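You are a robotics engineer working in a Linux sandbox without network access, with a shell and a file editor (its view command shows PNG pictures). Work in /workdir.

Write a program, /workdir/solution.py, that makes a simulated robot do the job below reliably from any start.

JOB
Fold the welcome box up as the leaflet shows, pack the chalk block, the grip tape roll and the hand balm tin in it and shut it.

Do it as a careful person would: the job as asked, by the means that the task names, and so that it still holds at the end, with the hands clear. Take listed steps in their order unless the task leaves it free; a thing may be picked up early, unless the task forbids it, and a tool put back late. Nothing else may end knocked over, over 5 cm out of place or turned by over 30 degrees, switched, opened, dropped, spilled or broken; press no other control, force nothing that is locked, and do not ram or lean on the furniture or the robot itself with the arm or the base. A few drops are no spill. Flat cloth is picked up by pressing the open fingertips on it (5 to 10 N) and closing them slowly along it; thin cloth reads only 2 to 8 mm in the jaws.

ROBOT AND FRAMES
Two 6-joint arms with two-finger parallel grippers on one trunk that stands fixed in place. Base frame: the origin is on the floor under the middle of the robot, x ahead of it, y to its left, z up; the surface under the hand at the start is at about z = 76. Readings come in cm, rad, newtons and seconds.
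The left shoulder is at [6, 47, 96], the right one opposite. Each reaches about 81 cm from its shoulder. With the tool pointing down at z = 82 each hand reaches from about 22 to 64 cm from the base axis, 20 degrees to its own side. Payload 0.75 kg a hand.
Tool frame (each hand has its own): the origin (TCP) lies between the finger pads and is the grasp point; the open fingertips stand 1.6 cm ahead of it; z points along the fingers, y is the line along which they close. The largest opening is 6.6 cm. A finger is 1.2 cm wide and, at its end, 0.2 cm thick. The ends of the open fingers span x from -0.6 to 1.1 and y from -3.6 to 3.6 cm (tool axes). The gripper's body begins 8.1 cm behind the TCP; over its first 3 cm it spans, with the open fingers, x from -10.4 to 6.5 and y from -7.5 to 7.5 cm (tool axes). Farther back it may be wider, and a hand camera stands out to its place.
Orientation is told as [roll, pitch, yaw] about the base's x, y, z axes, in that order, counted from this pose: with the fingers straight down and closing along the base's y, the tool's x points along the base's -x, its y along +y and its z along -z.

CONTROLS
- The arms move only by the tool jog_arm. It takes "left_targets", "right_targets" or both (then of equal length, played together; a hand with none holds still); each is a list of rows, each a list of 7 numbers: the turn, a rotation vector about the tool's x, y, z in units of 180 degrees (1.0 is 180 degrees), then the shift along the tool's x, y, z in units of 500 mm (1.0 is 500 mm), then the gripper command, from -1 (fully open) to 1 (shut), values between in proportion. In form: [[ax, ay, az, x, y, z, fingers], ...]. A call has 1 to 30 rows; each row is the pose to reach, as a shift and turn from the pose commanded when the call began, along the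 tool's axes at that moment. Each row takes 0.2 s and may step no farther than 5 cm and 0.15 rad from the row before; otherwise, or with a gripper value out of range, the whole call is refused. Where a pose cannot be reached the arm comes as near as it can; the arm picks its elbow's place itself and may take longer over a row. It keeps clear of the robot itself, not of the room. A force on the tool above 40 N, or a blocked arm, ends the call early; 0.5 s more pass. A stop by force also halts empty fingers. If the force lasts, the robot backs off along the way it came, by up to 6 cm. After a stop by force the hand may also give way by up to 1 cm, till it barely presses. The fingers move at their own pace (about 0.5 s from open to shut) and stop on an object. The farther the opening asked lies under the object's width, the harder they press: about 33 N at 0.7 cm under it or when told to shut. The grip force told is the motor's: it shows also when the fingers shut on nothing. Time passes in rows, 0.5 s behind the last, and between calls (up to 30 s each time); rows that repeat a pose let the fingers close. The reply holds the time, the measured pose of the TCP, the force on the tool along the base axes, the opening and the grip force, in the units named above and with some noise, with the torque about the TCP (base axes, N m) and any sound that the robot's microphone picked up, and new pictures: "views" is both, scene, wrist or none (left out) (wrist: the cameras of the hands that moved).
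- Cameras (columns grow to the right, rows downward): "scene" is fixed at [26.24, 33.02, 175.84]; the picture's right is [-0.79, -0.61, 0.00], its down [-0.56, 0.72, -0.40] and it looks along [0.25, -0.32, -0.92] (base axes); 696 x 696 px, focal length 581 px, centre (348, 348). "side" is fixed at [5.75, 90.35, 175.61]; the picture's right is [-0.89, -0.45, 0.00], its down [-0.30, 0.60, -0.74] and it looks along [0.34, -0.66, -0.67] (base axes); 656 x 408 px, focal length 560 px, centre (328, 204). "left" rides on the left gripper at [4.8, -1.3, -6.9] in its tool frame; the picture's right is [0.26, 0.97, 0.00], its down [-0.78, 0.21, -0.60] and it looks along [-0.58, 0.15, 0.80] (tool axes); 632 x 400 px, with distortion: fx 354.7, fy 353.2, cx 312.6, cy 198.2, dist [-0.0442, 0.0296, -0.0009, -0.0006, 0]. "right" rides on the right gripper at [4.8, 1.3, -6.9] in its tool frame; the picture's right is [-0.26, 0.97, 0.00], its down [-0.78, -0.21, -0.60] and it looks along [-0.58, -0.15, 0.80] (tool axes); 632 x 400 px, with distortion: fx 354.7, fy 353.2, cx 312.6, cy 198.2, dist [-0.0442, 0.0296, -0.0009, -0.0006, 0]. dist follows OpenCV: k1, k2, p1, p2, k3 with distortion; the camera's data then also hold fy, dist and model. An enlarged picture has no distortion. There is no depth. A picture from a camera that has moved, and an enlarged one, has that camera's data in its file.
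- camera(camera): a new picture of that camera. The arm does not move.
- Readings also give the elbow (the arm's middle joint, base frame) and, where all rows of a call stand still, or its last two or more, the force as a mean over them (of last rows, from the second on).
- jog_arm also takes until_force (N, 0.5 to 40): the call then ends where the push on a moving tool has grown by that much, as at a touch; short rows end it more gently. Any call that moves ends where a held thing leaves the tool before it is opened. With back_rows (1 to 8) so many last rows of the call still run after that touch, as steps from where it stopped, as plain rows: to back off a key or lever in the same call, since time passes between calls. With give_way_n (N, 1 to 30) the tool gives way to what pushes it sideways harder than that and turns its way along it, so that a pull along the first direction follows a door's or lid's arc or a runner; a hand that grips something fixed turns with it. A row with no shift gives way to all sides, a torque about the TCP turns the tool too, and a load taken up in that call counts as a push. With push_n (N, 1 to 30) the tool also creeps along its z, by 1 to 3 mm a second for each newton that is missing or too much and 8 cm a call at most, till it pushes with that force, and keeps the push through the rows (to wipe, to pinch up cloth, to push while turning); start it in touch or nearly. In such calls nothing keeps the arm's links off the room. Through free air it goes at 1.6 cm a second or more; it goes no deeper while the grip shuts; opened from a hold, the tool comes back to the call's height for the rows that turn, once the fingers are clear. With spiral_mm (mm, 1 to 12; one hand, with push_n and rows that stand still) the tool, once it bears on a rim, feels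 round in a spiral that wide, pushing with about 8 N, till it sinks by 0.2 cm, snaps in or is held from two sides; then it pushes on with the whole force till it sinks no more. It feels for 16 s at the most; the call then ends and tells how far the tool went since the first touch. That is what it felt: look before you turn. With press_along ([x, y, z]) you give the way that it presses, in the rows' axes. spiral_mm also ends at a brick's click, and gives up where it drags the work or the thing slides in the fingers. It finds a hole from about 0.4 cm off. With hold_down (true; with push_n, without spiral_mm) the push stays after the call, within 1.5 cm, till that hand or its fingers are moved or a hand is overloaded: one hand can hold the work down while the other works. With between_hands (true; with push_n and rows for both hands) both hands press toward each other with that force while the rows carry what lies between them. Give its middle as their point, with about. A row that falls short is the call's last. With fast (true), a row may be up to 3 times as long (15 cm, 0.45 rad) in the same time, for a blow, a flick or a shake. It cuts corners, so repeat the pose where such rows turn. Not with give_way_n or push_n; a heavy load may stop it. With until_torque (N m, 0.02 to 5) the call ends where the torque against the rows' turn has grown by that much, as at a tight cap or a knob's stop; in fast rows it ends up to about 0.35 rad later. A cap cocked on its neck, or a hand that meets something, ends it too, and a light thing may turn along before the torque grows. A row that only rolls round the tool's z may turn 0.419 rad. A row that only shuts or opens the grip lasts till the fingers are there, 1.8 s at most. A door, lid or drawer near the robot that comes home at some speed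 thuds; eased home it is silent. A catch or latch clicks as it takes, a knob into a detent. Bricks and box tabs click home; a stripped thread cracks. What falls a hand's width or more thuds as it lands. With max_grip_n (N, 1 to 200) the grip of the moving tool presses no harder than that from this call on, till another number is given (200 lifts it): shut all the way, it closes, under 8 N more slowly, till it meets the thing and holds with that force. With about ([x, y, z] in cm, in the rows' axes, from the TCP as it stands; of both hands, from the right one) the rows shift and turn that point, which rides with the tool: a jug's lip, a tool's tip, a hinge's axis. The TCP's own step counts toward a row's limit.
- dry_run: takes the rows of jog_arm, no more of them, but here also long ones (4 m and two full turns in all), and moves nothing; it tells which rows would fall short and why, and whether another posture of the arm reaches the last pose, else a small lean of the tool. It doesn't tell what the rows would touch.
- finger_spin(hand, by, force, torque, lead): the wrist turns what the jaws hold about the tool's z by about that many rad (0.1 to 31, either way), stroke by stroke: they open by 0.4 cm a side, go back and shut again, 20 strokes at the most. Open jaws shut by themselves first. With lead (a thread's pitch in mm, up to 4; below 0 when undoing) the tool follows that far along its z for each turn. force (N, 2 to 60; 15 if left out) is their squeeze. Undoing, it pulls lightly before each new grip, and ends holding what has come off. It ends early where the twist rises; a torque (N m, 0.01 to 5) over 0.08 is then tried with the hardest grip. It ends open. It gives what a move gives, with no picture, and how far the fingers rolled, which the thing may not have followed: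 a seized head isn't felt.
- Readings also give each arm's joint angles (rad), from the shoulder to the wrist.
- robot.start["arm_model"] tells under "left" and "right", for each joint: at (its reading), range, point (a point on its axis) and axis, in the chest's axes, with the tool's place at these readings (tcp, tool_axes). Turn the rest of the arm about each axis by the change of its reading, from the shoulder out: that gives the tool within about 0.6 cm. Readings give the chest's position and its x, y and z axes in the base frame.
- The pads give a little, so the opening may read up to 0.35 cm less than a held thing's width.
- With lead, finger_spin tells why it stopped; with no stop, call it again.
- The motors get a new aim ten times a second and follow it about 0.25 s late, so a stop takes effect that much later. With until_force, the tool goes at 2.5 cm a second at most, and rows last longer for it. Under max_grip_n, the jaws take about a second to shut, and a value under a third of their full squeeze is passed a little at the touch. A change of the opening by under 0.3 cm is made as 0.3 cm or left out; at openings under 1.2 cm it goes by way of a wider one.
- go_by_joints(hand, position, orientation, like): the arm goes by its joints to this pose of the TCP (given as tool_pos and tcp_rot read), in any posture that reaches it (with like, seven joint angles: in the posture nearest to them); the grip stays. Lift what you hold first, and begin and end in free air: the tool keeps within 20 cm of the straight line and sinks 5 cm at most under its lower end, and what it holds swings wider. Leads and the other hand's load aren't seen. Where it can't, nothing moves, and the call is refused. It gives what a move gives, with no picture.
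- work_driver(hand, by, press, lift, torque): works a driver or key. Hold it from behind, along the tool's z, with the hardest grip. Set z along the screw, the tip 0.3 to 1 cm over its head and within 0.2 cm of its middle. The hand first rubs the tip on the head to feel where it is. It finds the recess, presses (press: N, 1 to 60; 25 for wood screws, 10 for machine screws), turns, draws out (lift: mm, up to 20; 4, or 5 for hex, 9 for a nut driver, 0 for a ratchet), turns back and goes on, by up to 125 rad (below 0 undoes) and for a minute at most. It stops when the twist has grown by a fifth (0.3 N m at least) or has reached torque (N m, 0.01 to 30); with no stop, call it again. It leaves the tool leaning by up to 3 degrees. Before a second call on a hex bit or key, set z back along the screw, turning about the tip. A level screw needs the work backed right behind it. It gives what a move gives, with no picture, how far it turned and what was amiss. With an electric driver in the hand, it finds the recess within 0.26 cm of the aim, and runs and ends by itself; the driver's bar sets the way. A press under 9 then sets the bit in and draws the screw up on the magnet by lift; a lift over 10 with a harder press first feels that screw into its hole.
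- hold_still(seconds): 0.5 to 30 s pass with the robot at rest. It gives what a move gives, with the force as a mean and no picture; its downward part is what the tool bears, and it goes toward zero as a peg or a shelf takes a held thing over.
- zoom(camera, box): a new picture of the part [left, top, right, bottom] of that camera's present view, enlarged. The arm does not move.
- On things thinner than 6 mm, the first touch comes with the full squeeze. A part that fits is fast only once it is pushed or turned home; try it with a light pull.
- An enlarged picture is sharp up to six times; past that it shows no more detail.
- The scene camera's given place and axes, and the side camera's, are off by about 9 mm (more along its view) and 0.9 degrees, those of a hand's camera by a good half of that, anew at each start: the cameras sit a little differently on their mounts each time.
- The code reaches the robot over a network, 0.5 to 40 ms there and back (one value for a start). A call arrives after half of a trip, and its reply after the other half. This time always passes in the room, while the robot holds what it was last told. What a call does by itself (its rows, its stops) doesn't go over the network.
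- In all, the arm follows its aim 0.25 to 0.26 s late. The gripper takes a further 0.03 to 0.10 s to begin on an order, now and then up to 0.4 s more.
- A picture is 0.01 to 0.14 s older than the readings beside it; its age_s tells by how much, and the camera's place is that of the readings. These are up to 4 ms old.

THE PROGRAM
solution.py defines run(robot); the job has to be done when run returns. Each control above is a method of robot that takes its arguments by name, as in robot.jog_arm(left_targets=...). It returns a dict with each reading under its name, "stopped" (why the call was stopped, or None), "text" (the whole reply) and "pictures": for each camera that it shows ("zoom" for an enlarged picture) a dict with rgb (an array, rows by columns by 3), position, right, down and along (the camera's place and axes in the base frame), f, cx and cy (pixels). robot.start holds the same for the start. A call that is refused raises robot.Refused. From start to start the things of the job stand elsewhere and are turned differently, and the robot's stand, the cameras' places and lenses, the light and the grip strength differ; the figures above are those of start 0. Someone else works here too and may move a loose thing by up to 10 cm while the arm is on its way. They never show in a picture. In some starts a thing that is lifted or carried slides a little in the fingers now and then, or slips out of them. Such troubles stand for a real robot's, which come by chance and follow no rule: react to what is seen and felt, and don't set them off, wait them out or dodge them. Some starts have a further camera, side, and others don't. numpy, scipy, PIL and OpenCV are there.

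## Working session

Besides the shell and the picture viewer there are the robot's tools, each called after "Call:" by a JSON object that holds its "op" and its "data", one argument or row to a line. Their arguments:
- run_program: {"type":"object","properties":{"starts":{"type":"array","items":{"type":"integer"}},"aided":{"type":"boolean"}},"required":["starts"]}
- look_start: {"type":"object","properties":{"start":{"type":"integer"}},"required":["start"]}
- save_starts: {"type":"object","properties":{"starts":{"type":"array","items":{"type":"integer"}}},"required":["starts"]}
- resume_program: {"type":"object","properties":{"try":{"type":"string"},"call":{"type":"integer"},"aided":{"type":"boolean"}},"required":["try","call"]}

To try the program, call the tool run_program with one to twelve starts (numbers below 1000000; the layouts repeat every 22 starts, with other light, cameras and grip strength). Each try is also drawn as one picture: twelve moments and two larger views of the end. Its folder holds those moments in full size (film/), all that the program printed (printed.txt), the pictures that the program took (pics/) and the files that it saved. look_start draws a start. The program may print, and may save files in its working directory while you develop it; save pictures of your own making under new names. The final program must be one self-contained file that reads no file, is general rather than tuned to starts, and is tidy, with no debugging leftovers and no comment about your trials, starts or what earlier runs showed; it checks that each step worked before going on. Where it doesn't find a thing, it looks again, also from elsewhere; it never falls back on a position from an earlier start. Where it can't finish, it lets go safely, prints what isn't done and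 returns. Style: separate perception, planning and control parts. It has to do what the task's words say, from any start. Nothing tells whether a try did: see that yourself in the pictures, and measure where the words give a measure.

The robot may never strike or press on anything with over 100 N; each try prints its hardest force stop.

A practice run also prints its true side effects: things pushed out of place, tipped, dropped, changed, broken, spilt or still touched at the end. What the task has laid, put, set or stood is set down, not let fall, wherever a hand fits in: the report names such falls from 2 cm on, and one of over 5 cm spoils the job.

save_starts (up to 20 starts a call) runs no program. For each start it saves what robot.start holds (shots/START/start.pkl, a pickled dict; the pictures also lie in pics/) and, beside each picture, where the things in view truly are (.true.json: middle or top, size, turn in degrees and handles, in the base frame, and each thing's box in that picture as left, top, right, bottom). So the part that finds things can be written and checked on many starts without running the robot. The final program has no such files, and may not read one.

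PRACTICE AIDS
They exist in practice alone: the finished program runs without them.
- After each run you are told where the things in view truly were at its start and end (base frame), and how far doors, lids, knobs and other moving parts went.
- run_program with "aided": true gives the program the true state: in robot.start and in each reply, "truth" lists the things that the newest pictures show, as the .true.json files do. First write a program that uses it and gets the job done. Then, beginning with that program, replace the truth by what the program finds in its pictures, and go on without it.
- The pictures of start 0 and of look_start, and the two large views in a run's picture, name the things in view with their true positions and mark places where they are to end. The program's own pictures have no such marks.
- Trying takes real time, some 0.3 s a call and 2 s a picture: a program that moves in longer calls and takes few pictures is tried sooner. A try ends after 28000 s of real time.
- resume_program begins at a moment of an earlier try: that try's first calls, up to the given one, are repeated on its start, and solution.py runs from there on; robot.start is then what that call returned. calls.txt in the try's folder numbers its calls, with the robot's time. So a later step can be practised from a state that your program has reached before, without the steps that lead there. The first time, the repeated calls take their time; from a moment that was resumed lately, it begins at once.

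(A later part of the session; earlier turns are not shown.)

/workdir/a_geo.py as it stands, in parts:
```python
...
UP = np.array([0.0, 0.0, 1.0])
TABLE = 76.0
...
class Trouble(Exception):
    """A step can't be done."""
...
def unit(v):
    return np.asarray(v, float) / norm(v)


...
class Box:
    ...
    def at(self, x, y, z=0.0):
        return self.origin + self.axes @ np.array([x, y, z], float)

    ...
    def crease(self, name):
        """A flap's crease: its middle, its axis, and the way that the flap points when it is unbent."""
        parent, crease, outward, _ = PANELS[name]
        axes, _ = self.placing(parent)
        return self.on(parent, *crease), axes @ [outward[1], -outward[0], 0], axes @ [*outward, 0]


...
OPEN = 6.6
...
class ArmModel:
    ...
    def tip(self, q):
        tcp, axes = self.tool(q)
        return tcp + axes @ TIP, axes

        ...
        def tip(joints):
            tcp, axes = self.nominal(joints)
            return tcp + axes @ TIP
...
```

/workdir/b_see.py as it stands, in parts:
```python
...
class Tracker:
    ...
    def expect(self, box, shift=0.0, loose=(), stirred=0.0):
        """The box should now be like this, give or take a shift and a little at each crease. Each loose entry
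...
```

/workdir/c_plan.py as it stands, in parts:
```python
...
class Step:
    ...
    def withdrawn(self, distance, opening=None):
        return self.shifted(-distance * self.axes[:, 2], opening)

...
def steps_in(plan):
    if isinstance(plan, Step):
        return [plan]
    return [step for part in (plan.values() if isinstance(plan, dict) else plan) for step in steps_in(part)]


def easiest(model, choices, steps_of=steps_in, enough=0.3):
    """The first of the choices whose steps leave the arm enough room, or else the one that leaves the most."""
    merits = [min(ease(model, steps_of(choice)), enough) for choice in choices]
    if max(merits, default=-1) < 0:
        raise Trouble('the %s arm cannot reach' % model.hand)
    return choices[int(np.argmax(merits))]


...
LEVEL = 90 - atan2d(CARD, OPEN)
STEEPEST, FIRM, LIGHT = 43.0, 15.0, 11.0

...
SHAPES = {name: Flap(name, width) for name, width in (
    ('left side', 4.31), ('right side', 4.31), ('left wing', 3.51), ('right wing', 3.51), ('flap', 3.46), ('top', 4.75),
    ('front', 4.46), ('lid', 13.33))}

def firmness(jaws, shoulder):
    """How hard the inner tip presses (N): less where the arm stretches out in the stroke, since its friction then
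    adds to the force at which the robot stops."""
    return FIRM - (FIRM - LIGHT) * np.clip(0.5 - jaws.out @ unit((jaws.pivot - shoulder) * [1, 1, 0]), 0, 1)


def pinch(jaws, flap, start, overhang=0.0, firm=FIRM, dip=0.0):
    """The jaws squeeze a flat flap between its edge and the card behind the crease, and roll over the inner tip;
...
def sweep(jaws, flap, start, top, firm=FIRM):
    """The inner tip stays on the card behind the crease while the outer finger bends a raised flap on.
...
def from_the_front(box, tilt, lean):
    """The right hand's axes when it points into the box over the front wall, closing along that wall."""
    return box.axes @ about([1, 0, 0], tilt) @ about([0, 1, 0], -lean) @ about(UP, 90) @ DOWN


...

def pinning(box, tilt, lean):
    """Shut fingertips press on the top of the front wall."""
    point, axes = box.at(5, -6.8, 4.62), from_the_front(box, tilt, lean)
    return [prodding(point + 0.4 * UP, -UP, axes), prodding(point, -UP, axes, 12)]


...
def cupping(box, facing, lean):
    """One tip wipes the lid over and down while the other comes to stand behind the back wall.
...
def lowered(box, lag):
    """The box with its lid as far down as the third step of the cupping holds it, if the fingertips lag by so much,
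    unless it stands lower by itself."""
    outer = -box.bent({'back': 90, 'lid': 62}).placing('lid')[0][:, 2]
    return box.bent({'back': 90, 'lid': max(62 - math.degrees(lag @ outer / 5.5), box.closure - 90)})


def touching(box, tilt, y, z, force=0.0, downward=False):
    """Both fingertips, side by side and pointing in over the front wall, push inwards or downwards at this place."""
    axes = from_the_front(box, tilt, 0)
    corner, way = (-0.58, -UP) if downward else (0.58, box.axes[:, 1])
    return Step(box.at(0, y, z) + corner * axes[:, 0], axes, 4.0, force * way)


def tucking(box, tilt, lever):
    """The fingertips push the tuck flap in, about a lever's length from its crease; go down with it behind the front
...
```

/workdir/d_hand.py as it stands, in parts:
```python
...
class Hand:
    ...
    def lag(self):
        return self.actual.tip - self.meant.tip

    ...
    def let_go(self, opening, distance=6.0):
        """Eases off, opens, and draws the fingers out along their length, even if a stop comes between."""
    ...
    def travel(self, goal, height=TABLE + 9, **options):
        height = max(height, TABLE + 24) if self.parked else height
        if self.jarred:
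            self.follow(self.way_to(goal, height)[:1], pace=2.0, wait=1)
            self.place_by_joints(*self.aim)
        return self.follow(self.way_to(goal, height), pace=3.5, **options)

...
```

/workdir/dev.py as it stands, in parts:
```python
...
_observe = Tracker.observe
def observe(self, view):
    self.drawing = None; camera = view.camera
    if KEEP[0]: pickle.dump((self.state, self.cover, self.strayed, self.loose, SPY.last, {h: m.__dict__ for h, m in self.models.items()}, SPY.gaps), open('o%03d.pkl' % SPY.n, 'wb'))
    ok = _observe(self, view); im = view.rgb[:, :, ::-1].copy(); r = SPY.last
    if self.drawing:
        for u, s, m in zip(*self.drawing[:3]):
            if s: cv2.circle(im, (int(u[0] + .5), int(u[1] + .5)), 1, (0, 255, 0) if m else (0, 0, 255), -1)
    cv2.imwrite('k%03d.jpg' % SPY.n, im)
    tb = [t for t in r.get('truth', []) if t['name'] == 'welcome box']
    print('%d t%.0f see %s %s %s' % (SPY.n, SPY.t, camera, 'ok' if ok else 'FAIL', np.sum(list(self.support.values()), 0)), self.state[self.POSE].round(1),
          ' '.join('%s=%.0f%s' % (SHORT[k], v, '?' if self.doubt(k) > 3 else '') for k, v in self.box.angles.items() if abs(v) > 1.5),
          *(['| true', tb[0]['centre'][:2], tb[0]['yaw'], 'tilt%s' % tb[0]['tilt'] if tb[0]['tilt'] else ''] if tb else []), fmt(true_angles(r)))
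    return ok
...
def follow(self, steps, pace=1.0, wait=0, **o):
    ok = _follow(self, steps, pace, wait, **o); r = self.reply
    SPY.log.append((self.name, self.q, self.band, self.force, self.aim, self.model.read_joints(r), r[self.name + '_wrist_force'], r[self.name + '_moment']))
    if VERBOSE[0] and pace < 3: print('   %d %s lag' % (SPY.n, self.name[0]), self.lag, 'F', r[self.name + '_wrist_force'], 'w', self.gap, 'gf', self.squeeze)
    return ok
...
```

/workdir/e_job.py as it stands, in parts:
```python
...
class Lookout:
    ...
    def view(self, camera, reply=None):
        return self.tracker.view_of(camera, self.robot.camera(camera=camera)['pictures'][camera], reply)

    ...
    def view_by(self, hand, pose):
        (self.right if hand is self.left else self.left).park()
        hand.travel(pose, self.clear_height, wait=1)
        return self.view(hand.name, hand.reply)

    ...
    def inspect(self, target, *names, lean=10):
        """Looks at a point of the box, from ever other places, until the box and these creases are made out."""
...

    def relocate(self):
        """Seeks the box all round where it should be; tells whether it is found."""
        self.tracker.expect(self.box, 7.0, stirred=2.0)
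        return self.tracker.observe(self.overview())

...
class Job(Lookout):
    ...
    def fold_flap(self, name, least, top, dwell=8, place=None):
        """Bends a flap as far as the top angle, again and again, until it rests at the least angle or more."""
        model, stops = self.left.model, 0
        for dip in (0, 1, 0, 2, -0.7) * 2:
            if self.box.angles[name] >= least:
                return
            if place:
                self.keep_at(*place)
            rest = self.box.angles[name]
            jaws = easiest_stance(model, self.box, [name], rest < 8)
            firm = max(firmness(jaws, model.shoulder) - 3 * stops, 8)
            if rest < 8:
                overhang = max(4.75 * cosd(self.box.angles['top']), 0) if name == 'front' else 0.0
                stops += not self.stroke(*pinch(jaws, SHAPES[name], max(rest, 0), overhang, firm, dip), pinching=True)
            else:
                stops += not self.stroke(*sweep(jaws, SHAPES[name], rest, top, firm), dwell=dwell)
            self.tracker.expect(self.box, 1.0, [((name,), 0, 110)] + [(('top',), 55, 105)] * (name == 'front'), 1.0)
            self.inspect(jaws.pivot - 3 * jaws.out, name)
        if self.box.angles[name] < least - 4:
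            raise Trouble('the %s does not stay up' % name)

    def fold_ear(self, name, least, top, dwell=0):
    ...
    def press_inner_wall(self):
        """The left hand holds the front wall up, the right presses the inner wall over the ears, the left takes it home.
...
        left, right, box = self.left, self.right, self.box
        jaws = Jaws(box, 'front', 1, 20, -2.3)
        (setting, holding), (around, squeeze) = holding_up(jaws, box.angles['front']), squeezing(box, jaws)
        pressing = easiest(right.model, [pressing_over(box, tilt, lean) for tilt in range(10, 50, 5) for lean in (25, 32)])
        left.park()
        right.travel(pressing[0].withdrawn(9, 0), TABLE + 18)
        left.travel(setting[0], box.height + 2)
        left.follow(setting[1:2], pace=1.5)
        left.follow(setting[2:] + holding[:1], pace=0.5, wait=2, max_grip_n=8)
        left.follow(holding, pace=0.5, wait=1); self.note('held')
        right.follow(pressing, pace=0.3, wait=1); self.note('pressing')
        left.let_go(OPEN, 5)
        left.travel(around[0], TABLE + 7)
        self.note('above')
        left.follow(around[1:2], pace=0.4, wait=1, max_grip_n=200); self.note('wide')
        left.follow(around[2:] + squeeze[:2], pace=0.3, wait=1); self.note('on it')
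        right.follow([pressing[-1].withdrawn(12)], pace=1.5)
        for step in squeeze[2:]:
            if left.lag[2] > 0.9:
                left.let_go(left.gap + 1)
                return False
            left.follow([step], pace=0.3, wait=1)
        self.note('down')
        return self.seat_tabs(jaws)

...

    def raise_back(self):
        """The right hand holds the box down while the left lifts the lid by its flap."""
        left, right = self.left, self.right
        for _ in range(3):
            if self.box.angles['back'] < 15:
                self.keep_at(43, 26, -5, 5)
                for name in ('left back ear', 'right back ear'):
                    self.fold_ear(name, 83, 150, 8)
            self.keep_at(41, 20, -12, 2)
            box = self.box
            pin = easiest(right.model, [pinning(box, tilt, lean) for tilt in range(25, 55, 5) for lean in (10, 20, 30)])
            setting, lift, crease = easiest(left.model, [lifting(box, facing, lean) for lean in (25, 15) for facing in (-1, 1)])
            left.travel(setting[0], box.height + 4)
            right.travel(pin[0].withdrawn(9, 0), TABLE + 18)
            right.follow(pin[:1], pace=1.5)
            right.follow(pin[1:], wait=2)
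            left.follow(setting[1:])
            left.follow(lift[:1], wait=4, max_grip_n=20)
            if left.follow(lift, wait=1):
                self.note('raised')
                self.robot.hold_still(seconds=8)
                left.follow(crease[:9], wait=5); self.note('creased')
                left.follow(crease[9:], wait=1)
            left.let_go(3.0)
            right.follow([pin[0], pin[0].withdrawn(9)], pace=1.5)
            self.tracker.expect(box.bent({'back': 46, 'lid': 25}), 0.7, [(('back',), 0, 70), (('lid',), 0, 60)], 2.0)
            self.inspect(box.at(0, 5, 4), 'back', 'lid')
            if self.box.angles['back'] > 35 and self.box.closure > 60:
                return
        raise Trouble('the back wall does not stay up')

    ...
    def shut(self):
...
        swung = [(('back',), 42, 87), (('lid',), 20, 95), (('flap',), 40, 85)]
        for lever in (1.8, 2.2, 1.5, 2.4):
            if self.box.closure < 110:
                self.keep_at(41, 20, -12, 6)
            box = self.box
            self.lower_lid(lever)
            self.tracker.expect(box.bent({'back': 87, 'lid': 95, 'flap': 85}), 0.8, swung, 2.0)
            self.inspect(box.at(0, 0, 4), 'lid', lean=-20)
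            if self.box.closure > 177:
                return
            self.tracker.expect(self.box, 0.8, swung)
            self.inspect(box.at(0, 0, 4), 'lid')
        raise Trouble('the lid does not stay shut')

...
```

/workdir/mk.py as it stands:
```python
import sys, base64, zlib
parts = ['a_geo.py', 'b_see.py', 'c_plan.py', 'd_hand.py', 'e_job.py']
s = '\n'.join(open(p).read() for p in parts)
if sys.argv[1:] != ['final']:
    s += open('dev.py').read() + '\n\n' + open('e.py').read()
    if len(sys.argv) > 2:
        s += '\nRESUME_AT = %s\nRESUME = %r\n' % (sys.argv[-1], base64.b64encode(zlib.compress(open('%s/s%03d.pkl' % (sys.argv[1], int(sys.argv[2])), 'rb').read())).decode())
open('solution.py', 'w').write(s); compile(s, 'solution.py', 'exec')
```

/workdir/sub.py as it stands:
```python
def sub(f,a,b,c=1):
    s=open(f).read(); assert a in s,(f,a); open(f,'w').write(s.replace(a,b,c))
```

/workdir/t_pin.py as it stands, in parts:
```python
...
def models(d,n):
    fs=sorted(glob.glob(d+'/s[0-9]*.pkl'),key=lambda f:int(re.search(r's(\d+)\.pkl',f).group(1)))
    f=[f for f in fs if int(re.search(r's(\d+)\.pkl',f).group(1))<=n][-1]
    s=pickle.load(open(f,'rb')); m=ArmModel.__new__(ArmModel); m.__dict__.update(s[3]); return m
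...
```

```bash
cd /workdir && cat > p.py <<'EOF'
from sub import sub
sub('c_plan.py', '''def firmness(jaws, shoulder):
    """How hard the inner tip presses (N): less where the arm stretches out in the stroke, since its friction then
    adds to the force at which the robot stops."""
    return FIRM - (FIRM - LIGHT) * np.clip(0.5 - jaws.out @ unit((jaws.pivot - shoulder) * [1, 1, 0]), 0, 1)
''', '''def firmness(jaws, shoulder, pinching):
    """How hard the inner tip presses (N): less where the arm stretches out in the stroke, since its friction then
    adds to the force at which the robot stops, and more for a pinch in which the arm draws in."""
    drawing_in = jaws.out @ unit((jaws.pivot - shoulder) * [1, 1, 0])
    return float(np.interp(drawing_in, (-0.5, 0.5, 0.9), (LIGHT, FIRM, HARD if pinching else FIRM)))
''')
sub('c_plan.py', "STEEPEST, FIRM, LIGHT = 43.0, 15.0, 11.0", "STEEPEST = 43.0\nLIGHT, FIRM, HARD = 11.0, 15.0, 22.0")
sub('c_plan.py', '''def pinning(box, tilt, lean):
    """Shut fingertips press on the top of the front wall."""
    point, axes = box.at(5, -6.8, 4.62), from_the_front(box, tilt, lean)''', '''def pinning(box, tilt, lean, inward=0.0):
    """Shut fingertips press on the top of the front wall."""
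    point, axes = box.at(5, -6.7 + inward, 4.62), from_the_front(box, tilt, lean)''')
sub('e_job.py', '''        """Bends a flap as far as the top angle, again and again, until it rests at the least angle or more."""
        model, stops = self.left.model, 0
        for dip in (0, 1, 0, 2, -0.7) * 2:
''', '''        """Bends a flap as far as the top angle, again and again, until it rests at the least angle or more. The outer
        tip is raised after a pinch in which the blank slid, and lowered after one in which it missed the edge."""
        model, stops, dip = self.left.model, 0, 0.0
        for _ in range(10):
''')
sub('e_job.py', "firmness(jaws, model.shoulder) - 3", "firmness(jaws, model.shoulder, rest < 8) - 3")
sub('e_job.py', '''                stops += not self.stroke(*pinch(jaws, SHAPES[name], max(rest, 0), overhang, firm, dip), pinching=True)
            else:
                stops += not self.stroke(*sweep(jaws, SHAPES[name], rest, top, firm), dwell=dwell)
''', '''                whole = self.stroke(*pinch(jaws, SHAPES[name], max(rest, 0), overhang, firm, dip), pinching=True)
            else:
                whole = self.stroke(*sweep(jaws, SHAPES[name], rest, top, firm), dwell=dwell)
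''')
sub('e_job.py', '''            self.inspect(jaws.pivot - 3 * jaws.out, name)
''', '''            self.inspect(jaws.pivot - 3 * jaws.out, name)
            slid = (jaws.pivot - self.box.crease(name)[0]) @ jaws.out > 0.5
            stops, dip = stops + (not whole), dip + whole * (-0.7 if slid else 0.9)
''')
sub('e_job.py', '''    def relocate(self):''', '''    def approach(self, hand, step, distance):
        """Stops short of a step and looks from there, since an arm's errors are known best in a posture that it looked from."""
        self.tracker.observe(self.view_by(hand, step.withdrawn(distance, OPEN)))

    def relocate(self):''')
sub('e_job.py', '''    def raise_back(self):
''', '''    def pin_down(self):
        """The right hand presses on the front wall, and begins again if it slips off. Returns the step above the wall."""
        hand = self.right
        stance = easiest(hand.model, list(itertools.product(range(25, 55, 5), (10, 20, 30))), lambda way: pinning(self.box, *way))
        for inward in (0, 0.25, 0.45, -0.25):
            self.approach(hand, pinning(self.box, *stance)[0], 8)
            above, pressing = pinning(self.box, *stance, inward)
            hand.follow([above], pace=1.5)
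            if hand.follow([pressing], wait=3) and hand.lag[2] > -0.9:
                return above
            hand.let_go(0, 8)
            self.tracker.expect(self.box, 0.7)
        raise Trouble('the right hand slips off the front wall')

    def raise_back(self):
''')
sub('e_job.py', '''            box = self.box
            pin = easiest(right.model, [pinning(box, tilt, lean) for tilt in range(25, 55, 5) for lean in (10, 20, 30)])
''', '''            above, box = self.pin_down(), self.box
''')
sub('e_job.py', '''            right.travel(pin[0].withdrawn(9, 0), TABLE + 18)
            right.follow(pin[:1], pace=1.5)
            right.follow(pin[1:], wait=2)
''', '')
sub('e_job.py', "right.follow([pin[0], pin[0].withdrawn(9)], pace=1.5)", "right.follow([above, above.withdrawn(9)], pace=1.5)")
sub('e_job.py', '''        left, right, box = self.left, self.right, self.box
        setting, stroke = easiest(left.model, [cupping(box, facing, lean) for lean in (0, 15, -15, 30, -30) for facing in (-1, 1)])
        tilt = easiest(right.model, (40, 45, 50, 55), lambda tilt: steps_in(tucking(lowered(box, 0 * UP), tilt, lever)), 0.2)
        stop = [touching(box, tilt, y, 3.2) for y in (-8.5, -7.35)]
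        left.travel(setting[0], box.height + 3)
        right.travel(stop[0].withdrawn(6), TABLE + 18)
''', '''        left, right = self.left, self.right
        tilt = easiest(right.model, (40, 45, 50, 55), lambda tilt: steps_in(tucking(lowered(self.box, 0 * UP), tilt, lever)), 0.2)
        self.approach(right, touching(self.box, tilt, -6.0, 6.0), 7)
        box = self.box
        setting, stroke = easiest(left.model, [cupping(box, facing, lean) for lean in (0, 15, -15, 30, -30) for facing in (-1, 1)])
        stop = [touching(box, tilt, y, 3.2) for y in (-8.5, -7.35)]
        left.travel(setting[0], box.height + 3)
''')
sub('e_job.py', "for lever in (1.8, 2.2, 1.5, 2.4):", "for lever in (2.0, 1.6, 2.3, 1.8):")
sub('dev.py', """    ok = _observe(self, view); im""", """    def tip(): return (self.models[camera].tip(view.joints)[0] - self.box.origin) @ self.box.axes
    t0 = tip() if camera == 'right' else 0
    ok = _observe(self, view); moved = ' d%s' % (tip() - t0) if camera == 'right' else ''; im""")
sub('dev.py', """'ok' if ok else 'FAIL', np.sum""", """('ok' if ok else 'FAIL') + moved, np.sum""")
EOF
python3 p.py; python3 mk.py && echo ok; sed -n '/^class ArmModel/,$p' a_geo.py
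```

```text
ok
class ArmModel:
    """Kinematics of one arm, with the errors of its joint zeros, of its foot and of its camera mount."""

    UPPER, KINK, FORE, HAND = math.hypot(30, 6), math.atan2(6, 30), 30.0, 20.0
    STIFFNESS = np.array([77.0, 130.0, 300.0, 50.0, 60.0, 40.0])  # N m / rad
    WORK = np.array([42.0, 10.0, TABLE])

    def __init__(self, hand, start):
        given = start['arm_model'][hand]
        self.hand, self.side = hand, -1 if hand == 'left' else 1
        self.shoulder = np.array([6.0, -47.0 * self.side, 96.0])
        self.range = np.delete(np.array(given['range'], float), 2, 0)
        self.error = np.zeros(18)
        tcp, axes = self.read_pose(start)
        place, view = picture_pose(start['pictures'][hand])
        self.mount = axes.T @ (place - tcp), axes.T @ view

    def read_pose(self, reply):
        axes = Rotation.from_euler('xyz', reply[self.hand + '_tcp_rot']).as_matrix() @ DOWN
        return np.array(reply[self.hand + '_tool_pos'], float), axes

    def read_joints(self, reply):
        told = np.delete(np.array(reply[self.hand + '_joint angles'], float), 2)
        finer = self.nominal_joints(*self.read_pose(reply), near=told)
        return finer if finer is not None and np.abs(finer - told).max() < 0.01 else told

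    def picture_joints(self, picture, reply):
        """The joints at the moment of a picture, which was taken at about these readings."""
        place, view = picture_pose(picture)
        axes, near = view @ self.mount[1].T, self.read_joints(reply)
        finer = self.nominal_joints(place - axes @ self.mount[0], axes, near)
        return near if finer is None else finer

    def nominal(self, q):
        swing = spin_z(self.side * q[0])
        fore = swing @ spin_y(q[1] + q[2])
        axes = fore @ spin_z(self.side * q[3]) @ spin_y(q[4]) @ spin_z(self.side * q[5])
        elbow = self.shoulder + self.UPPER * (swing @ spin_y(q[1] + self.KINK))[:, 2]
        return elbow + self.FORE * fore[:, 2] + self.HAND * axes[:, 2], axes

    def nominal_joints(self, tcp, axes, near=None):
        wrist = tcp - self.HAND * axes[:, 2] - self.shoulder
        bend = (wrist @ wrist - self.UPPER ** 2 - self.FORE ** 2) / (2 * self.UPPER * self.FORE)
        if abs(bend) > 1:
            return None
        swing, elbow = math.atan2(wrist[1], wrist[0]), math.acos(bend)
        lift = (math.atan2(math.hypot(*wrist[:2]), wrist[2])
                - math.atan2(self.FORE * math.sin(elbow), self.UPPER + self.FORE * math.cos(elbow)))
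        m = (spin_z(swing) @ spin_y(lift + elbow)).T @ axes
        q = np.array([self.side * swing, lift - self.KINK, elbow + self.KINK, self.side * math.atan2(m[1, 2], m[0, 2]),
                      math.acos(np.clip(m[2, 2], -1, 1)), self.side * math.atan2(m[2, 1], -m[2, 0])])
        return q if near is None else near + (q - near + np.pi) % (2 * np.pi) - np.pi

    def tool(self, q, error=None):
        error = self.error if error is None else error
        tcp, axes = self.nominal(q + error[:6])
        foot = turn(error[9:12])
        return foot @ (tcp - self.WORK) + self.WORK + error[6:9], foot @ axes

    def tip(self, q):
        tcp, axes = self.tool(q)
        return tcp + axes @ TIP, axes

    def camera(self, q, error):
        tcp, axes = self.tool(q, error)
        return tcp + axes @ (self.mount[0] + error[12:15]), axes @ self.mount[1] @ turn(error[15:18])

    def joints(self, tip, axes, near=None):
        """The readings at which the fingertips truly have this pose, or None."""
        foot = turn(self.error[9:12]).T
        tcp = foot @ (tip - axes @ TIP - self.WORK - self.error[6:9]) + self.WORK
        q = self.nominal_joints(tcp, foot @ axes, None if near is None else near + self.error[:6])
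        return None if q is None else q - self.error[:6]

    def margin(self, q):
        """How far the nearest joint is from its end, or the elbow from straight (rad)."""
        if q is None:
            return -1.0
        return min((q - self.range[:, 0]).min(), (self.range[:, 1] - q).min(), q[2] - self.KINK - 0.2, q[4] - 0.1)

    def slack(self, q):
        """How far each joint sags under the arm's weight, and the half width of its dead band (rad)."""
        along = self.nominal(q)[1][:, 2] @ heading(math.degrees(self.side * q[0]))
        fore = math.sin(q[1] + q[2]) + 0.35 * along
        upper = 0.55 * math.sin(q[1] + self.KINK) + 0.45 * fore
        return (np.array([0, 0.0018 - 0.0348 * upper, -0.0038 - 0.0022 * fore, 0, 0, 0]),
                np.array([0.0026, 0.0064 + 0.0175 * upper, 0.0089 - 0.0013 * fore, 0.0031, 0.0041, 0.0028]))

    def jacobian(self, q):
        """The fingertips' shift (cm) for each joint's turn (rad)."""
        def tip(joints):
            tcp, axes = self.nominal(joints)
            return tcp + axes @ TIP
        return np.column_stack([(tip(q + step) - tip(q)) / 1e-4 for step in 1e-4 * np.eye(6)])

    def wind_up(self, q, force):
        """How far the joints' aims have to lead for the fingertips to push with this force (N)."""
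        return self.jacobian(q).T @ force / 100 / self.STIFFNESS if np.any(force) else np.zeros(6)
```

```bash
cd /workdir && ls && wc -l a_geo.py b_see.py c_plan.py d_hand.py e_job.py solution.py && cat e.py | head -40
```

```text
a_geo.py
b_see.py
b_see_old.py
bends.py
c_plan.py
cal0.py
crop.py
d_hand.py
dev.py
e.py
e_job.py
e_roll.py
e_shut.py
fin.sh
fit0.py
fitarm.py
geo.py
lg.sh
lib0.py
lib1.py
log.txt
mk.py
mk.sh
montage.py
old
p.py
pics
pin.py
pin2.py
plot.py
rect.py
runs
sh.sh
shots
sm.sh
solution.py
start0
sub.py
t2.py
t3.py
t_col.py
t_data.py
t_find.py
t_force.py
t_force2.py
t_force3.py
t_goods.py
t_goods2.py
t_log.py
t_obs.py
t_pin.py
t_plan.py
t_reach.py
t_see.py
t_shut.py
top.py
v
   324 a_geo.py
   477 b_see.py
   445 c_plan.py
   155 d_hand.py
   498 e_job.py
  2056 solution.py
  3955 total
def trial(job):
    whole(job); overview(job)
```

```bash
cd /workdir && cat e_job.py
```

```text
# ----------------------------------------------------------------------------------------------
# Control: looking
# ----------------------------------------------------------------------------------------------

class Lookout:
    """Takes the cameras to where they are needed, and keeps what is known of the box and the goods."""

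    VIEWS = {'left': ((0, 10, 0), (-90, 5, 30), (90, 5, -30), (0, -15, 0), (-90, 5, -30), (90, 5, 30), (0, 30, 0)),
             'right': ((0, -15, 0), (-90, 5, 45), (90, 5, -45), (-45, -15, 30), (45, -15, -30), (0, -35, 0))}

    def __init__(self, robot):
        self.robot = robot
        self.left, self.right = Hand(robot, 'left'), Hand(robot, 'right')
        self.tracker = Tracker({'left': self.left.model, 'right': self.right.model}, Box(45, 20, 0))
        self.clutter, self.goods = None, {}

    @property
    def box(self):
        return self.tracker.box

    @property
    def clear_height(self):
        return max(self.box.height + 3, TABLE + 9)

    def view(self, camera, reply=None):
        return self.tracker.view_of(camera, self.robot.camera(camera=camera)['pictures'][camera], reply)

    def overview(self):
        self.left.park()
        self.right.park()
        return self.view('scene')

    def view_by(self, hand, pose):
        (self.right if hand is self.left else self.left).park()
        hand.travel(pose, self.clear_height, wait=1)
        return self.view(hand.name, hand.reply)

    def survey(self):
        """Finds the flat blank, and what else is on the table."""
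        for _ in range(3):
            view = self.overview()
            self.tracker.expect(TableMap(view, view.given).find(self.box, np.arange(-180, 180, 4.0)))
            if self.tracker.observe(view):
                break
        self.clutter = TableMap(view, self.tracker.pose_of(view)).clutter(self.box)

    def calibrate(self, hand, target):
        """Looks at the box from many sides, which shows how far the hand truly is from where it is read."""
        seen = 0
        for twist, lean, roll in self.VIEWS[hand.name]:
            pose = view_from(hand.model, self.box.at(*target), twist, 24, lean, roll, self.box.height + 3)
            seen += bool(pose) and self.tracker.observe(self.view_by(hand, pose))
        if seen < 2:
            raise Trouble('the %s hand does not make out the box' % hand.name)

    def inspect(self, target, *names, lean=10):
        """Looks at a point of the box, from ever other places, until the box and these creases are made out."""
        hand, seen = self.left, False
        local = (target - self.box.origin) @ self.box.axes
        for twist in (0, -80, 80, None, 0, -40, 40, -120):
            if twist is None:
                seen = seen or self.relocate()
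                continue
            pose = view_from(hand.model, self.box.at(*local), twist, 26, lean, lowest=self.box.height + 3)
            if pose and self.tracker.observe(self.view_by(hand, pose)):
                seen = True
                if all(self.tracker.doubt(name) < 2 for name in names):
                    return
        if not seen or any(self.tracker.doubt(name) > 5 for name in names):
            raise Trouble('the box is not made out')

    def approach(self, hand, step, distance):
        """Stops short of a step and looks from there, since an arm's errors are known best in a posture that it looked from."""
        self.tracker.observe(self.view_by(hand, step.withdrawn(distance, OPEN)))

    def relocate(self):
        """Seeks the box all round where it should be; tells whether it is found."""
        self.tracker.expect(self.box, 7.0, stirred=2.0)
        return self.tracker.observe(self.overview())

    def sight(self, view, name, near, spread):
        """Seeks a good in a picture and notes where it is. Unless it stays near where it was, it may lie on the
        board or on the table."""
        finder = GoodsFinder(view, self.tracker.pose_of(view))
        good = finder.find(name, near, spread)
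        if good and name in self.goods and (over_box(self.box, good) or norm(good.place - near) > 2.5):
            level = TABLE + (CARD if over_box(self.box, good) else BOARD / 2 * (near[2] > TABLE))
            good = finder.find(name, np.append(near[:2], level), spread)
        if good:
            self.goods[name] = good
        return good

    def seek(self, *names):
        """Finds goods where they were last, or else anywhere that an arm reaches: from above, then with each hand."""
        overview = self.overview()
        for name in names:
            near = self.goods[name].place if name in self.goods else np.array([42.0, -5.0, TABLE + BOARD])
            spots = ((self.right, *near[:2]), (self.left, *self.box.origin[:2]), (self.right, 36, -8), (self.right, 52, -12),
                     (self.left, 36, 8), (self.left, 52, 12))
            poses = [(hand, view_from(hand.model, np.array([max(x, 36), y, TABLE]), 0, 32, lowest=self.box.height + 3))
                     for hand, x, y in spots]
            views = itertools.chain([overview], (self.view_by(hand, pose) for hand, pose in poses if pose))
            if not any(self.sight(view, name, near, 28) for view in views):
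                raise Trouble('the %s is not found' % name)


# ----------------------------------------------------------------------------------------------
# Control: the job
# ----------------------------------------------------------------------------------------------

SIDES = 'left side', 'right side'
LOCKED = {'front': 89.5, 'top': 88, 'inner': 92, 'left side': 89.3, 'right side': 89.3, 'left front ear': 90, 'right front ear': 90}


class Job(Lookout):

    def tow(self, name, x, y, yaw):
        """Takes the box by a side wall, which that also stands up, and slides it to about this place."""
        hand = self.left
        route = [self.box] + slide_route(self.clutter, self.box, self.box.moved(x, y, yaw), hand.model.shoulder)
        setting, held = easiest(hand.model, [towing(route, name, facing) for facing in (1, -1)], lambda plan: plan[1])
        hand.travel(setting[0], self.box.height + 2)
        hand.follow(setting[1:], pace=1.5)
        hand.follow(held[:1], wait=3, max_grip_n=20)
        hand.follow(held[1:], pace=1.5)
        hand.let_go(2.4, 5)
        self.tracker.expect(route[-1], 1.5, stirred=2.0)
        self.inspect(self.box.at(0, 3))

    def drag_nearer(self):
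        hand, box = self.left, self.box
        nearer = box.origin + 8 * unit((hand.model.shoulder - box.origin) * [1, 1, 0])
        route = [box] + slide_route(self.clutter, box, box.moved(*nearer[:2], box.yaw), hand.model.shoulder)
        setting, along = dragging(route, hand.model.shoulder)
        hand.travel(setting[0], box.height + 5)
        hand.follow(setting[1:] + along, wait=1)
        hand.let_go(OPEN, 4)
        self.tracker.expect(route[-1], 3.0, stirred=1.0)
        self.inspect(self.box.at(0, 3))

    def keep_at(self, x, y, yaw, slack):
        """Tows the box to this place unless it is within so many cm of it."""
        for _ in range(2):
            if norm(self.box.origin[:2] - (x, y)) + abs(wrap(self.box.yaw - yaw)) / 4 <= slack:
                return
            self.tow(max(SIDES, key=lambda name: min(self.box.angles[name], 65)), x, y, yaw)
            slack += 4

    def stroke(self, setting, stroke, pinching=False, dwell=0):
        """Sets a tip down, bends a flap, and comes back as far as the flap springs back; tells whether nothing stopped it."""
        hand, steps = self.left, list(stroke.values())
        hand.travel(setting[0], self.box.height + 2)
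        if pinching:
            whole = (hand.follow(setting[1:], pace=0.4, wait=1) and hand.grip(0, wait=5, max_grip_n=8)
                     and hand.follow([step.using(0) for step in steps]))
        else:
            whole = (hand.follow(setting[1:2], pace=1.5) and hand.follow(setting[2:] + steps[:1], pace=0.5, wait=2, max_grip_n=8)
                     and hand.follow([step for angle, step in stroke.items() if angle < 100] or steps[:1], pace=0.5)
                     and hand.follow([step for angle, step in stroke.items() if angle >= 100] or steps[-1:], pace=0.5, wait=1,
                                     max_grip_n=20))
        self.note('bent to %.0f' % max(stroke))
        if whole and (hand.gap > 4 or not pinching):
            if dwell:
                self.robot.hold_still(seconds=dwell)
            back = [step.using(force=step.force / 3) for angle, step in stroke.items() if angle > 0.55 * max(stroke) - 12]
            hand.follow(back[::-2])
        hand.let_go(min(hand.gap + 0.8, OPEN))
        return whole

    def fold_flap(self, name, least, top, dwell=8, place=None):
        """Bends a flap as far as the top angle, again and again, until it rests at the least angle or more. The outer
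        tip is raised after a pinch in which the blank slid, and lowered after one in which it missed the edge."""
        model, stops, dip = self.left.model, 0, 0.0
        for _ in range(10):
            if self.box.angles[name] >= least:
                return
            if place:
                self.keep_at(*place)
            rest = self.box.angles[name]
            jaws = easiest_stance(model, self.box, [name], rest < 8)
            firm = max(firmness(jaws, model.shoulder, rest < 8) - 3 * stops, 8)
            if rest < 8:
                overhang = max(4.75 * cosd(self.box.angles['top']), 0) if name == 'front' else 0.0
                whole = self.stroke(*pinch(jaws, SHAPES[name], max(rest, 0), overhang, firm, dip), pinching=True)
            else:
                whole = self.stroke(*sweep(jaws, SHAPES[name], rest, top, firm), dwell=dwell)
            self.tracker.expect(self.box, 1.0, [((name,), 0, 110)] + [(('top',), 55, 105)] * (name == 'front'), 1.0)
            self.inspect(jaws.pivot - 3 * jaws.out, name)
            slid = (jaws.pivot - self.box.crease(name)[0]) @ jaws.out > 0.5
            stops, dip = stops + (not whole), dip + whole * (-0.7 if slid else 0.9)
        if self.box.angles[name] < least - 4:
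            raise Trouble('the %s does not stay up' % name)

    def fold_ear(self, name, least, top, dwell=0):
        for _ in range(4):
            if self.box.angles[name] >= least:
                return
            plans = [ear_sweep(self.box, name, facing, self.box.angles[name], top) for facing in (1, -1)]
            self.stroke(*easiest(self.left.model, plans), dwell=dwell)
            self.tracker.expect(self.box, 1.0, [((name,), 0, 110)], 2.0)
            self.inspect(self.box.crease(name)[0], name)
        if self.box.angles[name] < least - 4:
            raise Trouble('the %s does not stay in' % name)

    def find_blank(self):
        self.survey()
        self.tracker.lock({'inner': 0})
        self.calibrate(self.left, (0, 3))

    def fold_sides(self):
        """One side is raised where the blank lies; it is the handle by which the blank comes to a free place."""
        model = self.left.model
        if max(self.box.angles[name] for name in SIDES) < 45:
            for _ in range(2):
                if max(ease(model, sweeping(jaws)) for jaws in stances(self.box, SIDES)) < 0.18:
                    self.drag_nearer()
            self.fold_flap(easiest_stance(model, self.box, SIDES).name, 45, 146)
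        self.keep_at(42, 30, 0, 3)
        for name in SIDES:
            self.fold_flap(name, 80, 146, place=(41, 30, 0, 8))

    def fold_ears(self):
        for name in ('left front ear', 'left back ear', 'right front ear', 'right back ear'):
            self.keep_at(41, 30, 0, 8)
            self.fold_ear(name, 65, 145)

    def fold_front(self):
        """The crease below the wall's top is bent while the card still lies flat, where the table backs it."""
        if self.box.angles['front'] < 8:
            self.fold_flap('top', 76, 172, place=(40, 34, 0, 10))
        self.fold_flap('front', 42, 92, place=(40, 37, 0, 11))

    def roll_over(self):
        for name in SIDES:
            self.tow(name, 40, 22, 5)
        self.calibrate(self.right, (0, 0))
        for _ in range(3):
            if not self.left.clicks and self.press_inner_wall():
                for along in (4.5, -4.5, 4.5, -4.5):
                    if self.left.clicks < 2:
                        self.seat_tabs(Jaws(self.box, 'front', 1, 0, along), True)
            if self.left.clicks:
                self.tracker.lock(LOCKED)
                self.tracker.expect(self.box, 1.0, stirred=2.0)
                return self.inspect(self.box.at(0, 0))
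            self.tracker.lock({})
            self.tracker.expect(self.box, 1.5, [(('front',), 35, 92), (('top',), 60, 100), (('inner',), 0, 105)], 3.0)
            self.inspect(self.box.at(0, -5), 'front')
            self.keep_at(40, 22, 5, 2.5)
        raise Trouble('the tabs do not click home')

    def press_inner_wall(self):
        """The left hand holds the front wall up, the right presses the inner wall over the ears, the left takes it home.
        Tells whether the inner wall came down."""
        left, right, box = self.left, self.right, self.box
        jaws = Jaws(box, 'front', 1, 20, -2.3)
        (setting, holding), (around, squeeze) = holding_up(jaws, box.angles['front']), squeezing(box, jaws)
        pressing = easiest(right.model, [pressing_over(box, tilt, lean) for tilt in range(10, 50, 5) for lean in (25, 32)])
        left.park()
        right.travel(pressing[0].withdrawn(9, 0), TABLE + 18)
        left.travel(setting[0], box.height + 2)
        left.follow(setting[1:2], pace=1.5)
        left.follow(setting[2:] + holding[:1], pace=0.5, wait=2, max_grip_n=8)
        left.follow(holding, pace=0.5, wait=1); self.note('held')
        right.follow(pressing, pace=0.3, wait=1); self.note('pressing')
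        left.let_go(OPEN, 5)
        left.travel(around[0], TABLE + 7)
        self.note('above')
        left.follow(around[1:2], pace=0.4, wait=1, max_grip_n=200); self.note('wide')
        left.follow(around[2:] + squeeze[:2], pace=0.3, wait=1); self.note('on it')
        right.follow([pressing[-1].withdrawn(12)], pace=1.5)
        for step in squeeze[2:]:
            if left.lag[2] > 0.9:
                left.let_go(left.gap + 1)
                return False
            left.follow([step], pace=0.3, wait=1)
        self.note('down')
        return self.seat_tabs(jaws)

    def seat_tabs(self, jaws, anew=False):
        """Squeezes the double wall at its foot and rocks it, so that the tabs drop into their slots as it is let go.
        Tells whether the jaws closed on both walls."""
        hand = self.left
        if anew:
            around = jaws.middle(-0.3, 0.3, 90, 3.5)
            hand.travel(around.withdrawn(6), TABLE + 7)
            hand.follow([around])
        hand.grip(0, wait=6, max_grip_n=200)
        for rocks in range(5):
            if rocks >= 2 and hand.gap < 0.9:
                break
            for roll in (6, 0):
                hand.follow([jaws.middle(0.2 - hand.gap / 2, 0.25 + hand.gap / 2 * sind(roll), 90 - roll, 0)], pace=0.3, wait=2)
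        self.note('squeezed %.2f' % hand.gap)
        closed = 0.6 < hand.gap < 1.3
        hand.grip(hand.gap + 0.8)
        hand.let_go(hand.gap + 1.4)
        return closed

    def fold_lid_flaps(self):
        self.fold_flap('right wing', 86, 150, place=(42, 26, -3, 4))
        self.fold_flap('left wing', 86, 150, place=(45, 26, -8, 4))
        self.fold_flap('flap', 50, 112, 0, (44, 25, -5, 6))

    def pin_down(self):
        """The right hand presses on the front wall, and begins again if it slips off. Returns the step above the wall."""
        hand = self.right
        stance = easiest(hand.model, list(itertools.product(range(25, 55, 5), (10, 20, 30))), lambda way: pinning(self.box, *way))
        for inward in (0, 0.25, 0.45, -0.25):
            self.approach(hand, pinning(self.box, *stance)[0], 8)
            above, pressing = pinning(self.box, *stance, inward)
            hand.follow([above], pace=1.5)
            if hand.follow([pressing], wait=3) and hand.lag[2] > -0.9:
                return above
            hand.let_go(0, 8)
            self.tracker.expect(self.box, 0.7)
        raise Trouble('the right hand slips off the front wall')

    def raise_back(self):
        """The right hand holds the box down while the left lifts the lid by its flap."""
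        left, right = self.left, self.right
        for _ in range(3):
            if self.box.angles['back'] < 15:
                self.keep_at(43, 26, -5, 5)
                for name in ('left back ear', 'right back ear'):
                    self.fold_ear(name, 83, 150, 8)
            self.keep_at(41, 20, -12, 2)
            above, box = self.pin_down(), self.box
            setting, lift, crease = easiest(left.model, [lifting(box, facing, lean) for lean in (25, 15) for facing in (-1, 1)])
            left.travel(setting[0], box.height + 4)
            left.follow(setting[1:])
            left.follow(lift[:1], wait=4, max_grip_n=20)
            if left.follow(lift, wait=1):
                self.note('raised')
                self.robot.hold_still(seconds=8)
                left.follow(crease[:9], wait=5); self.note('creased')
                left.follow(crease[9:], wait=1)
            left.let_go(3.0)
            right.follow([above, above.withdrawn(9)], pace=1.5)
            self.tracker.expect(box.bent({'back': 46, 'lid': 25}), 0.7, [(('back',), 0, 70), (('lid',), 0, 60)], 2.0)
            self.inspect(box.at(0, 5, 4), 'back', 'lid')
            if self.box.angles['back'] > 35 and self.box.closure > 60:
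                return
        raise Trouble('the back wall does not stay up')

    def others(self, name):
        return [good for good in self.goods.values() if good.name != name]

    def carry(self, hand, name, tilts, place, facing, height):
        """Looks at a good from close by, takes it and sets it down at a place. Tells whether it was set down."""
        was = self.goods[name]
        way = easiest(hand.model, grasps(hand.model, was, self.others(name), self.box, tilts),
                      lambda way: carrying(was.place, place, facing, height, *way), 0.15)
        good = self.sight(self.view_by(hand, carrying(was.place, place, facing, height, *way)[0]), name, was.place, 12)
        if good is None or norm(good.place - was.place) > 2.5:
            return False
        turned, opening = wrap(4 * (good.yaw - was.yaw)) / 4 * (name == CHALK), way[2]
        _, held, above, laid = carrying(good.place, place, facing, height, way[0] + turned, *way[1:])
        hand.follow([held.withdrawn(5, opening), held.using(opening)], wait=1)
        width = 4.0 if name == CHALK else 4.5
        if hand.lag[2] < 0.8 and hand.grip(0, wait=6, max_grip_n=15) and hand.gap > width - 0.4:
            self.note('taken', hand.name)
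            self.goods[name] = Good(name, *(good.place + place) / 2)
            if hand.travel(above, above.tip[2]) and hand.gap > 2.0 and hand.follow([laid], pace=0.8, wait=1):
                hand.settle(laid)
                self.note('laid', hand.name)
                self.goods[name], opening = Good(name, *place, facing + 90 * (hand.gap > 4.4)), hand.gap + 1.0
                hand.grip(opening)
                hand.let_go(opening, 7)
                return True
        hand.let_go(opening, 7)
        return False

    def pack(self, name):
        """The left hand packs a good; what lies beyond its reach the right hand brings nearer first."""
        left, right = self.left, self.right
        for _ in range(8):
            good, others = self.goods[name], self.others(name)
            if packed(self.box, good):
                return
            if max(ease(left.model, [gripping(good.place, *way[:2]).withdrawn(back) for back in (0, 8)])
                   for way in grasps(left.model, good, others, self.box, (10, 25))) < 0.12:
                spot = handover_place(self.clutter, self.box, others + [good], (left.model.shoulder, right.model.shoulder))
                if self.carry(right, name, (10, 20, 30, 40), spot, atan2d(*(spot - left.model.shoulder)[1::-1]) + 90, 4.6):
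                    continue
            else:
                slot = slot_for(self.box, name, [other for other in others if over_box(self.box, other)])
                if self.carry(left, name, (10, 18, 25), slot, self.box.yaw, 5.6):
                    self.tracker.expect(self.box, 0.5, stirred=1.0)
                    self.inspect(self.box.at(0, 1))
                    if self.sight(self.view('left', left.reply), name, slot, 9):
                        continue
            self.seek(name)
        raise Trouble('the %s is not in the box' % name)

    def pack_all(self):
        self.seek(*Good.SHAPES)
        for name in Good.SHAPES:
            self.pack(name)

    def shut(self):
        """A lid that stands ajar shows best from low down, against the table."""
        swung = [(('back',), 42, 87), (('lid',), 20, 95), (('flap',), 40, 85)]
        for lever in (2.0, 1.6, 2.3, 1.8):
            if self.box.closure < 110:
                self.keep_at(41, 20, -12, 6)
            box = self.box
            self.lower_lid(lever)
            self.tracker.expect(box.bent({'back': 87, 'lid': 95, 'flap': 85}), 0.8, swung, 2.0)
            self.inspect(box.at(0, 0, 4), 'lid', lean=-20)
            if self.box.closure > 177:
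                return
            self.tracker.expect(self.box, 0.8, swung)
            self.inspect(box.at(0, 0, 4), 'lid')
        raise Trouble('the lid does not stay shut')

    def lower_lid(self, lever):
        """The left hand brings the lid down against the right, which then tucks the flap in and presses the lid home."""
        left, right = self.left, self.right
        tilt = easiest(right.model, (40, 45, 50, 55), lambda tilt: steps_in(tucking(lowered(self.box, 0 * UP), tilt, lever)), 0.2)
        self.approach(right, touching(self.box, tilt, -6.0, 6.0), 7)
        box = self.box
        setting, stroke = easiest(left.model, [cupping(box, facing, lean) for lean in (0, 15, -15, 30, -30) for facing in (-1, 1)])
        stop = [touching(box, tilt, y, 3.2) for y in (-8.5, -7.35)]
        left.travel(setting[0], box.height + 3)
        right.follow(stop, wait=1)
        left.follow(setting[1:], pace=1.5)
        left.follow(stroke[:3], pace=0.6, wait=1); self.note('lid 62')
        tuck, guide, press = tucking(lowered(box, left.lag), tilt, lever)
        away = stop[0].shifted(-2.5 * box.axes[:, 1])
        right.follow([stop[0], away, away.shifted((tuck[0].tip - away.tip) * UP), tuck[0]], pace=1.5)
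        right.follow(tuck[1:], pace=0.4, wait=1); self.note('flap in', 'right')
        for guiding, lowering in zip(guide, stroke[3:]):
            right.follow([guiding], pace=0.4, wait=1)
            left.follow([lowering], pace=0.4, wait=1); self.note('lowered', 'right')
        right.settle(guide[-1], 0.8); self.note('settled', 'right')
        tucked = right.actual.tip[2] < guide[-1].tip[2] + 0.7
        if tucked:
            left.follow(stroke[-2:-1], pace=0.4, wait=2); self.note('deeper', 'right')
        right.follow([guide[-1].shifted(-1.2 * box.axes[:, 1]), guide[-1].withdrawn(4)], pace=0.6)
        if tucked:
            left.follow(stroke[-1:], pace=0.4, wait=2); self.note('off', 'right')
            right.follow(press, pace=0.6, wait=1)
            right.settle(press[-1]); self.note('pressed', 'right')
            self.robot.hold_still(seconds=8)
        else:
            right.follow(stop[:1])
            left.follow(stroke[2::-1])
        left.let_go(OPEN, 12)
        right.follow([right.meant.shifted(3 * UP), press[0].withdrawn(8)])

    def recover(self):
        """Lets go of everything and finds out afresh how the box lies."""
        for hand in (self.left, self.right):
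            if not hand.parked and hand.aim:
                hand.let_go(min(hand.gap + 1.5, OPEN))
        self.tracker.expect(self.box, 1.5, stirred=4.0)
        self.inspect(self.box.at(0, 0))

    def attempt(self, stage):
        """Does a stage of the job, beginning it again after trouble; returns what kept it from being done, if anything."""
        trouble = None
        for _ in range(3):
            try:
                if trouble and self.clutter is not None:
                    self.recover()
                return stage()
            except (Trouble, self.robot.Refused) as new:
                trouble = new
                self.note('TROUBLE %s' % new)
        return trouble

    def withdraw(self):
        for hand in (self.left, self.right):
            with contextlib.suppress(Trouble, self.robot.Refused):
                if not hand.parked and hand.aim and hand.squeeze > 3:
                    hand.let_go(OPEN)
                hand.park()

    def note(self, what, camera='left'):
        pass


def run(robot):
    job = Job(robot)
    stages = [('finding the blank', job.find_blank), ('folding up the sides', job.fold_sides),
              ('folding in the ears', job.fold_ears), ('folding up the front wall', job.fold_front),
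              ('rolling the inner wall over', job.roll_over), ("creasing the lid's wings and flap", job.fold_lid_flaps),
              ('folding up the back wall', job.raise_back), ('packing the goods', job.pack_all), ('shutting the box', job.shut)]
    while stages:
        trouble = job.attempt(stages[0][1])
        if trouble:
            print('Stopped, as %s. Not done: %s.' % (trouble, '; '.join(what for what, _ in stages)))
            break
        stages.pop(0)
    job.withdraw()
```

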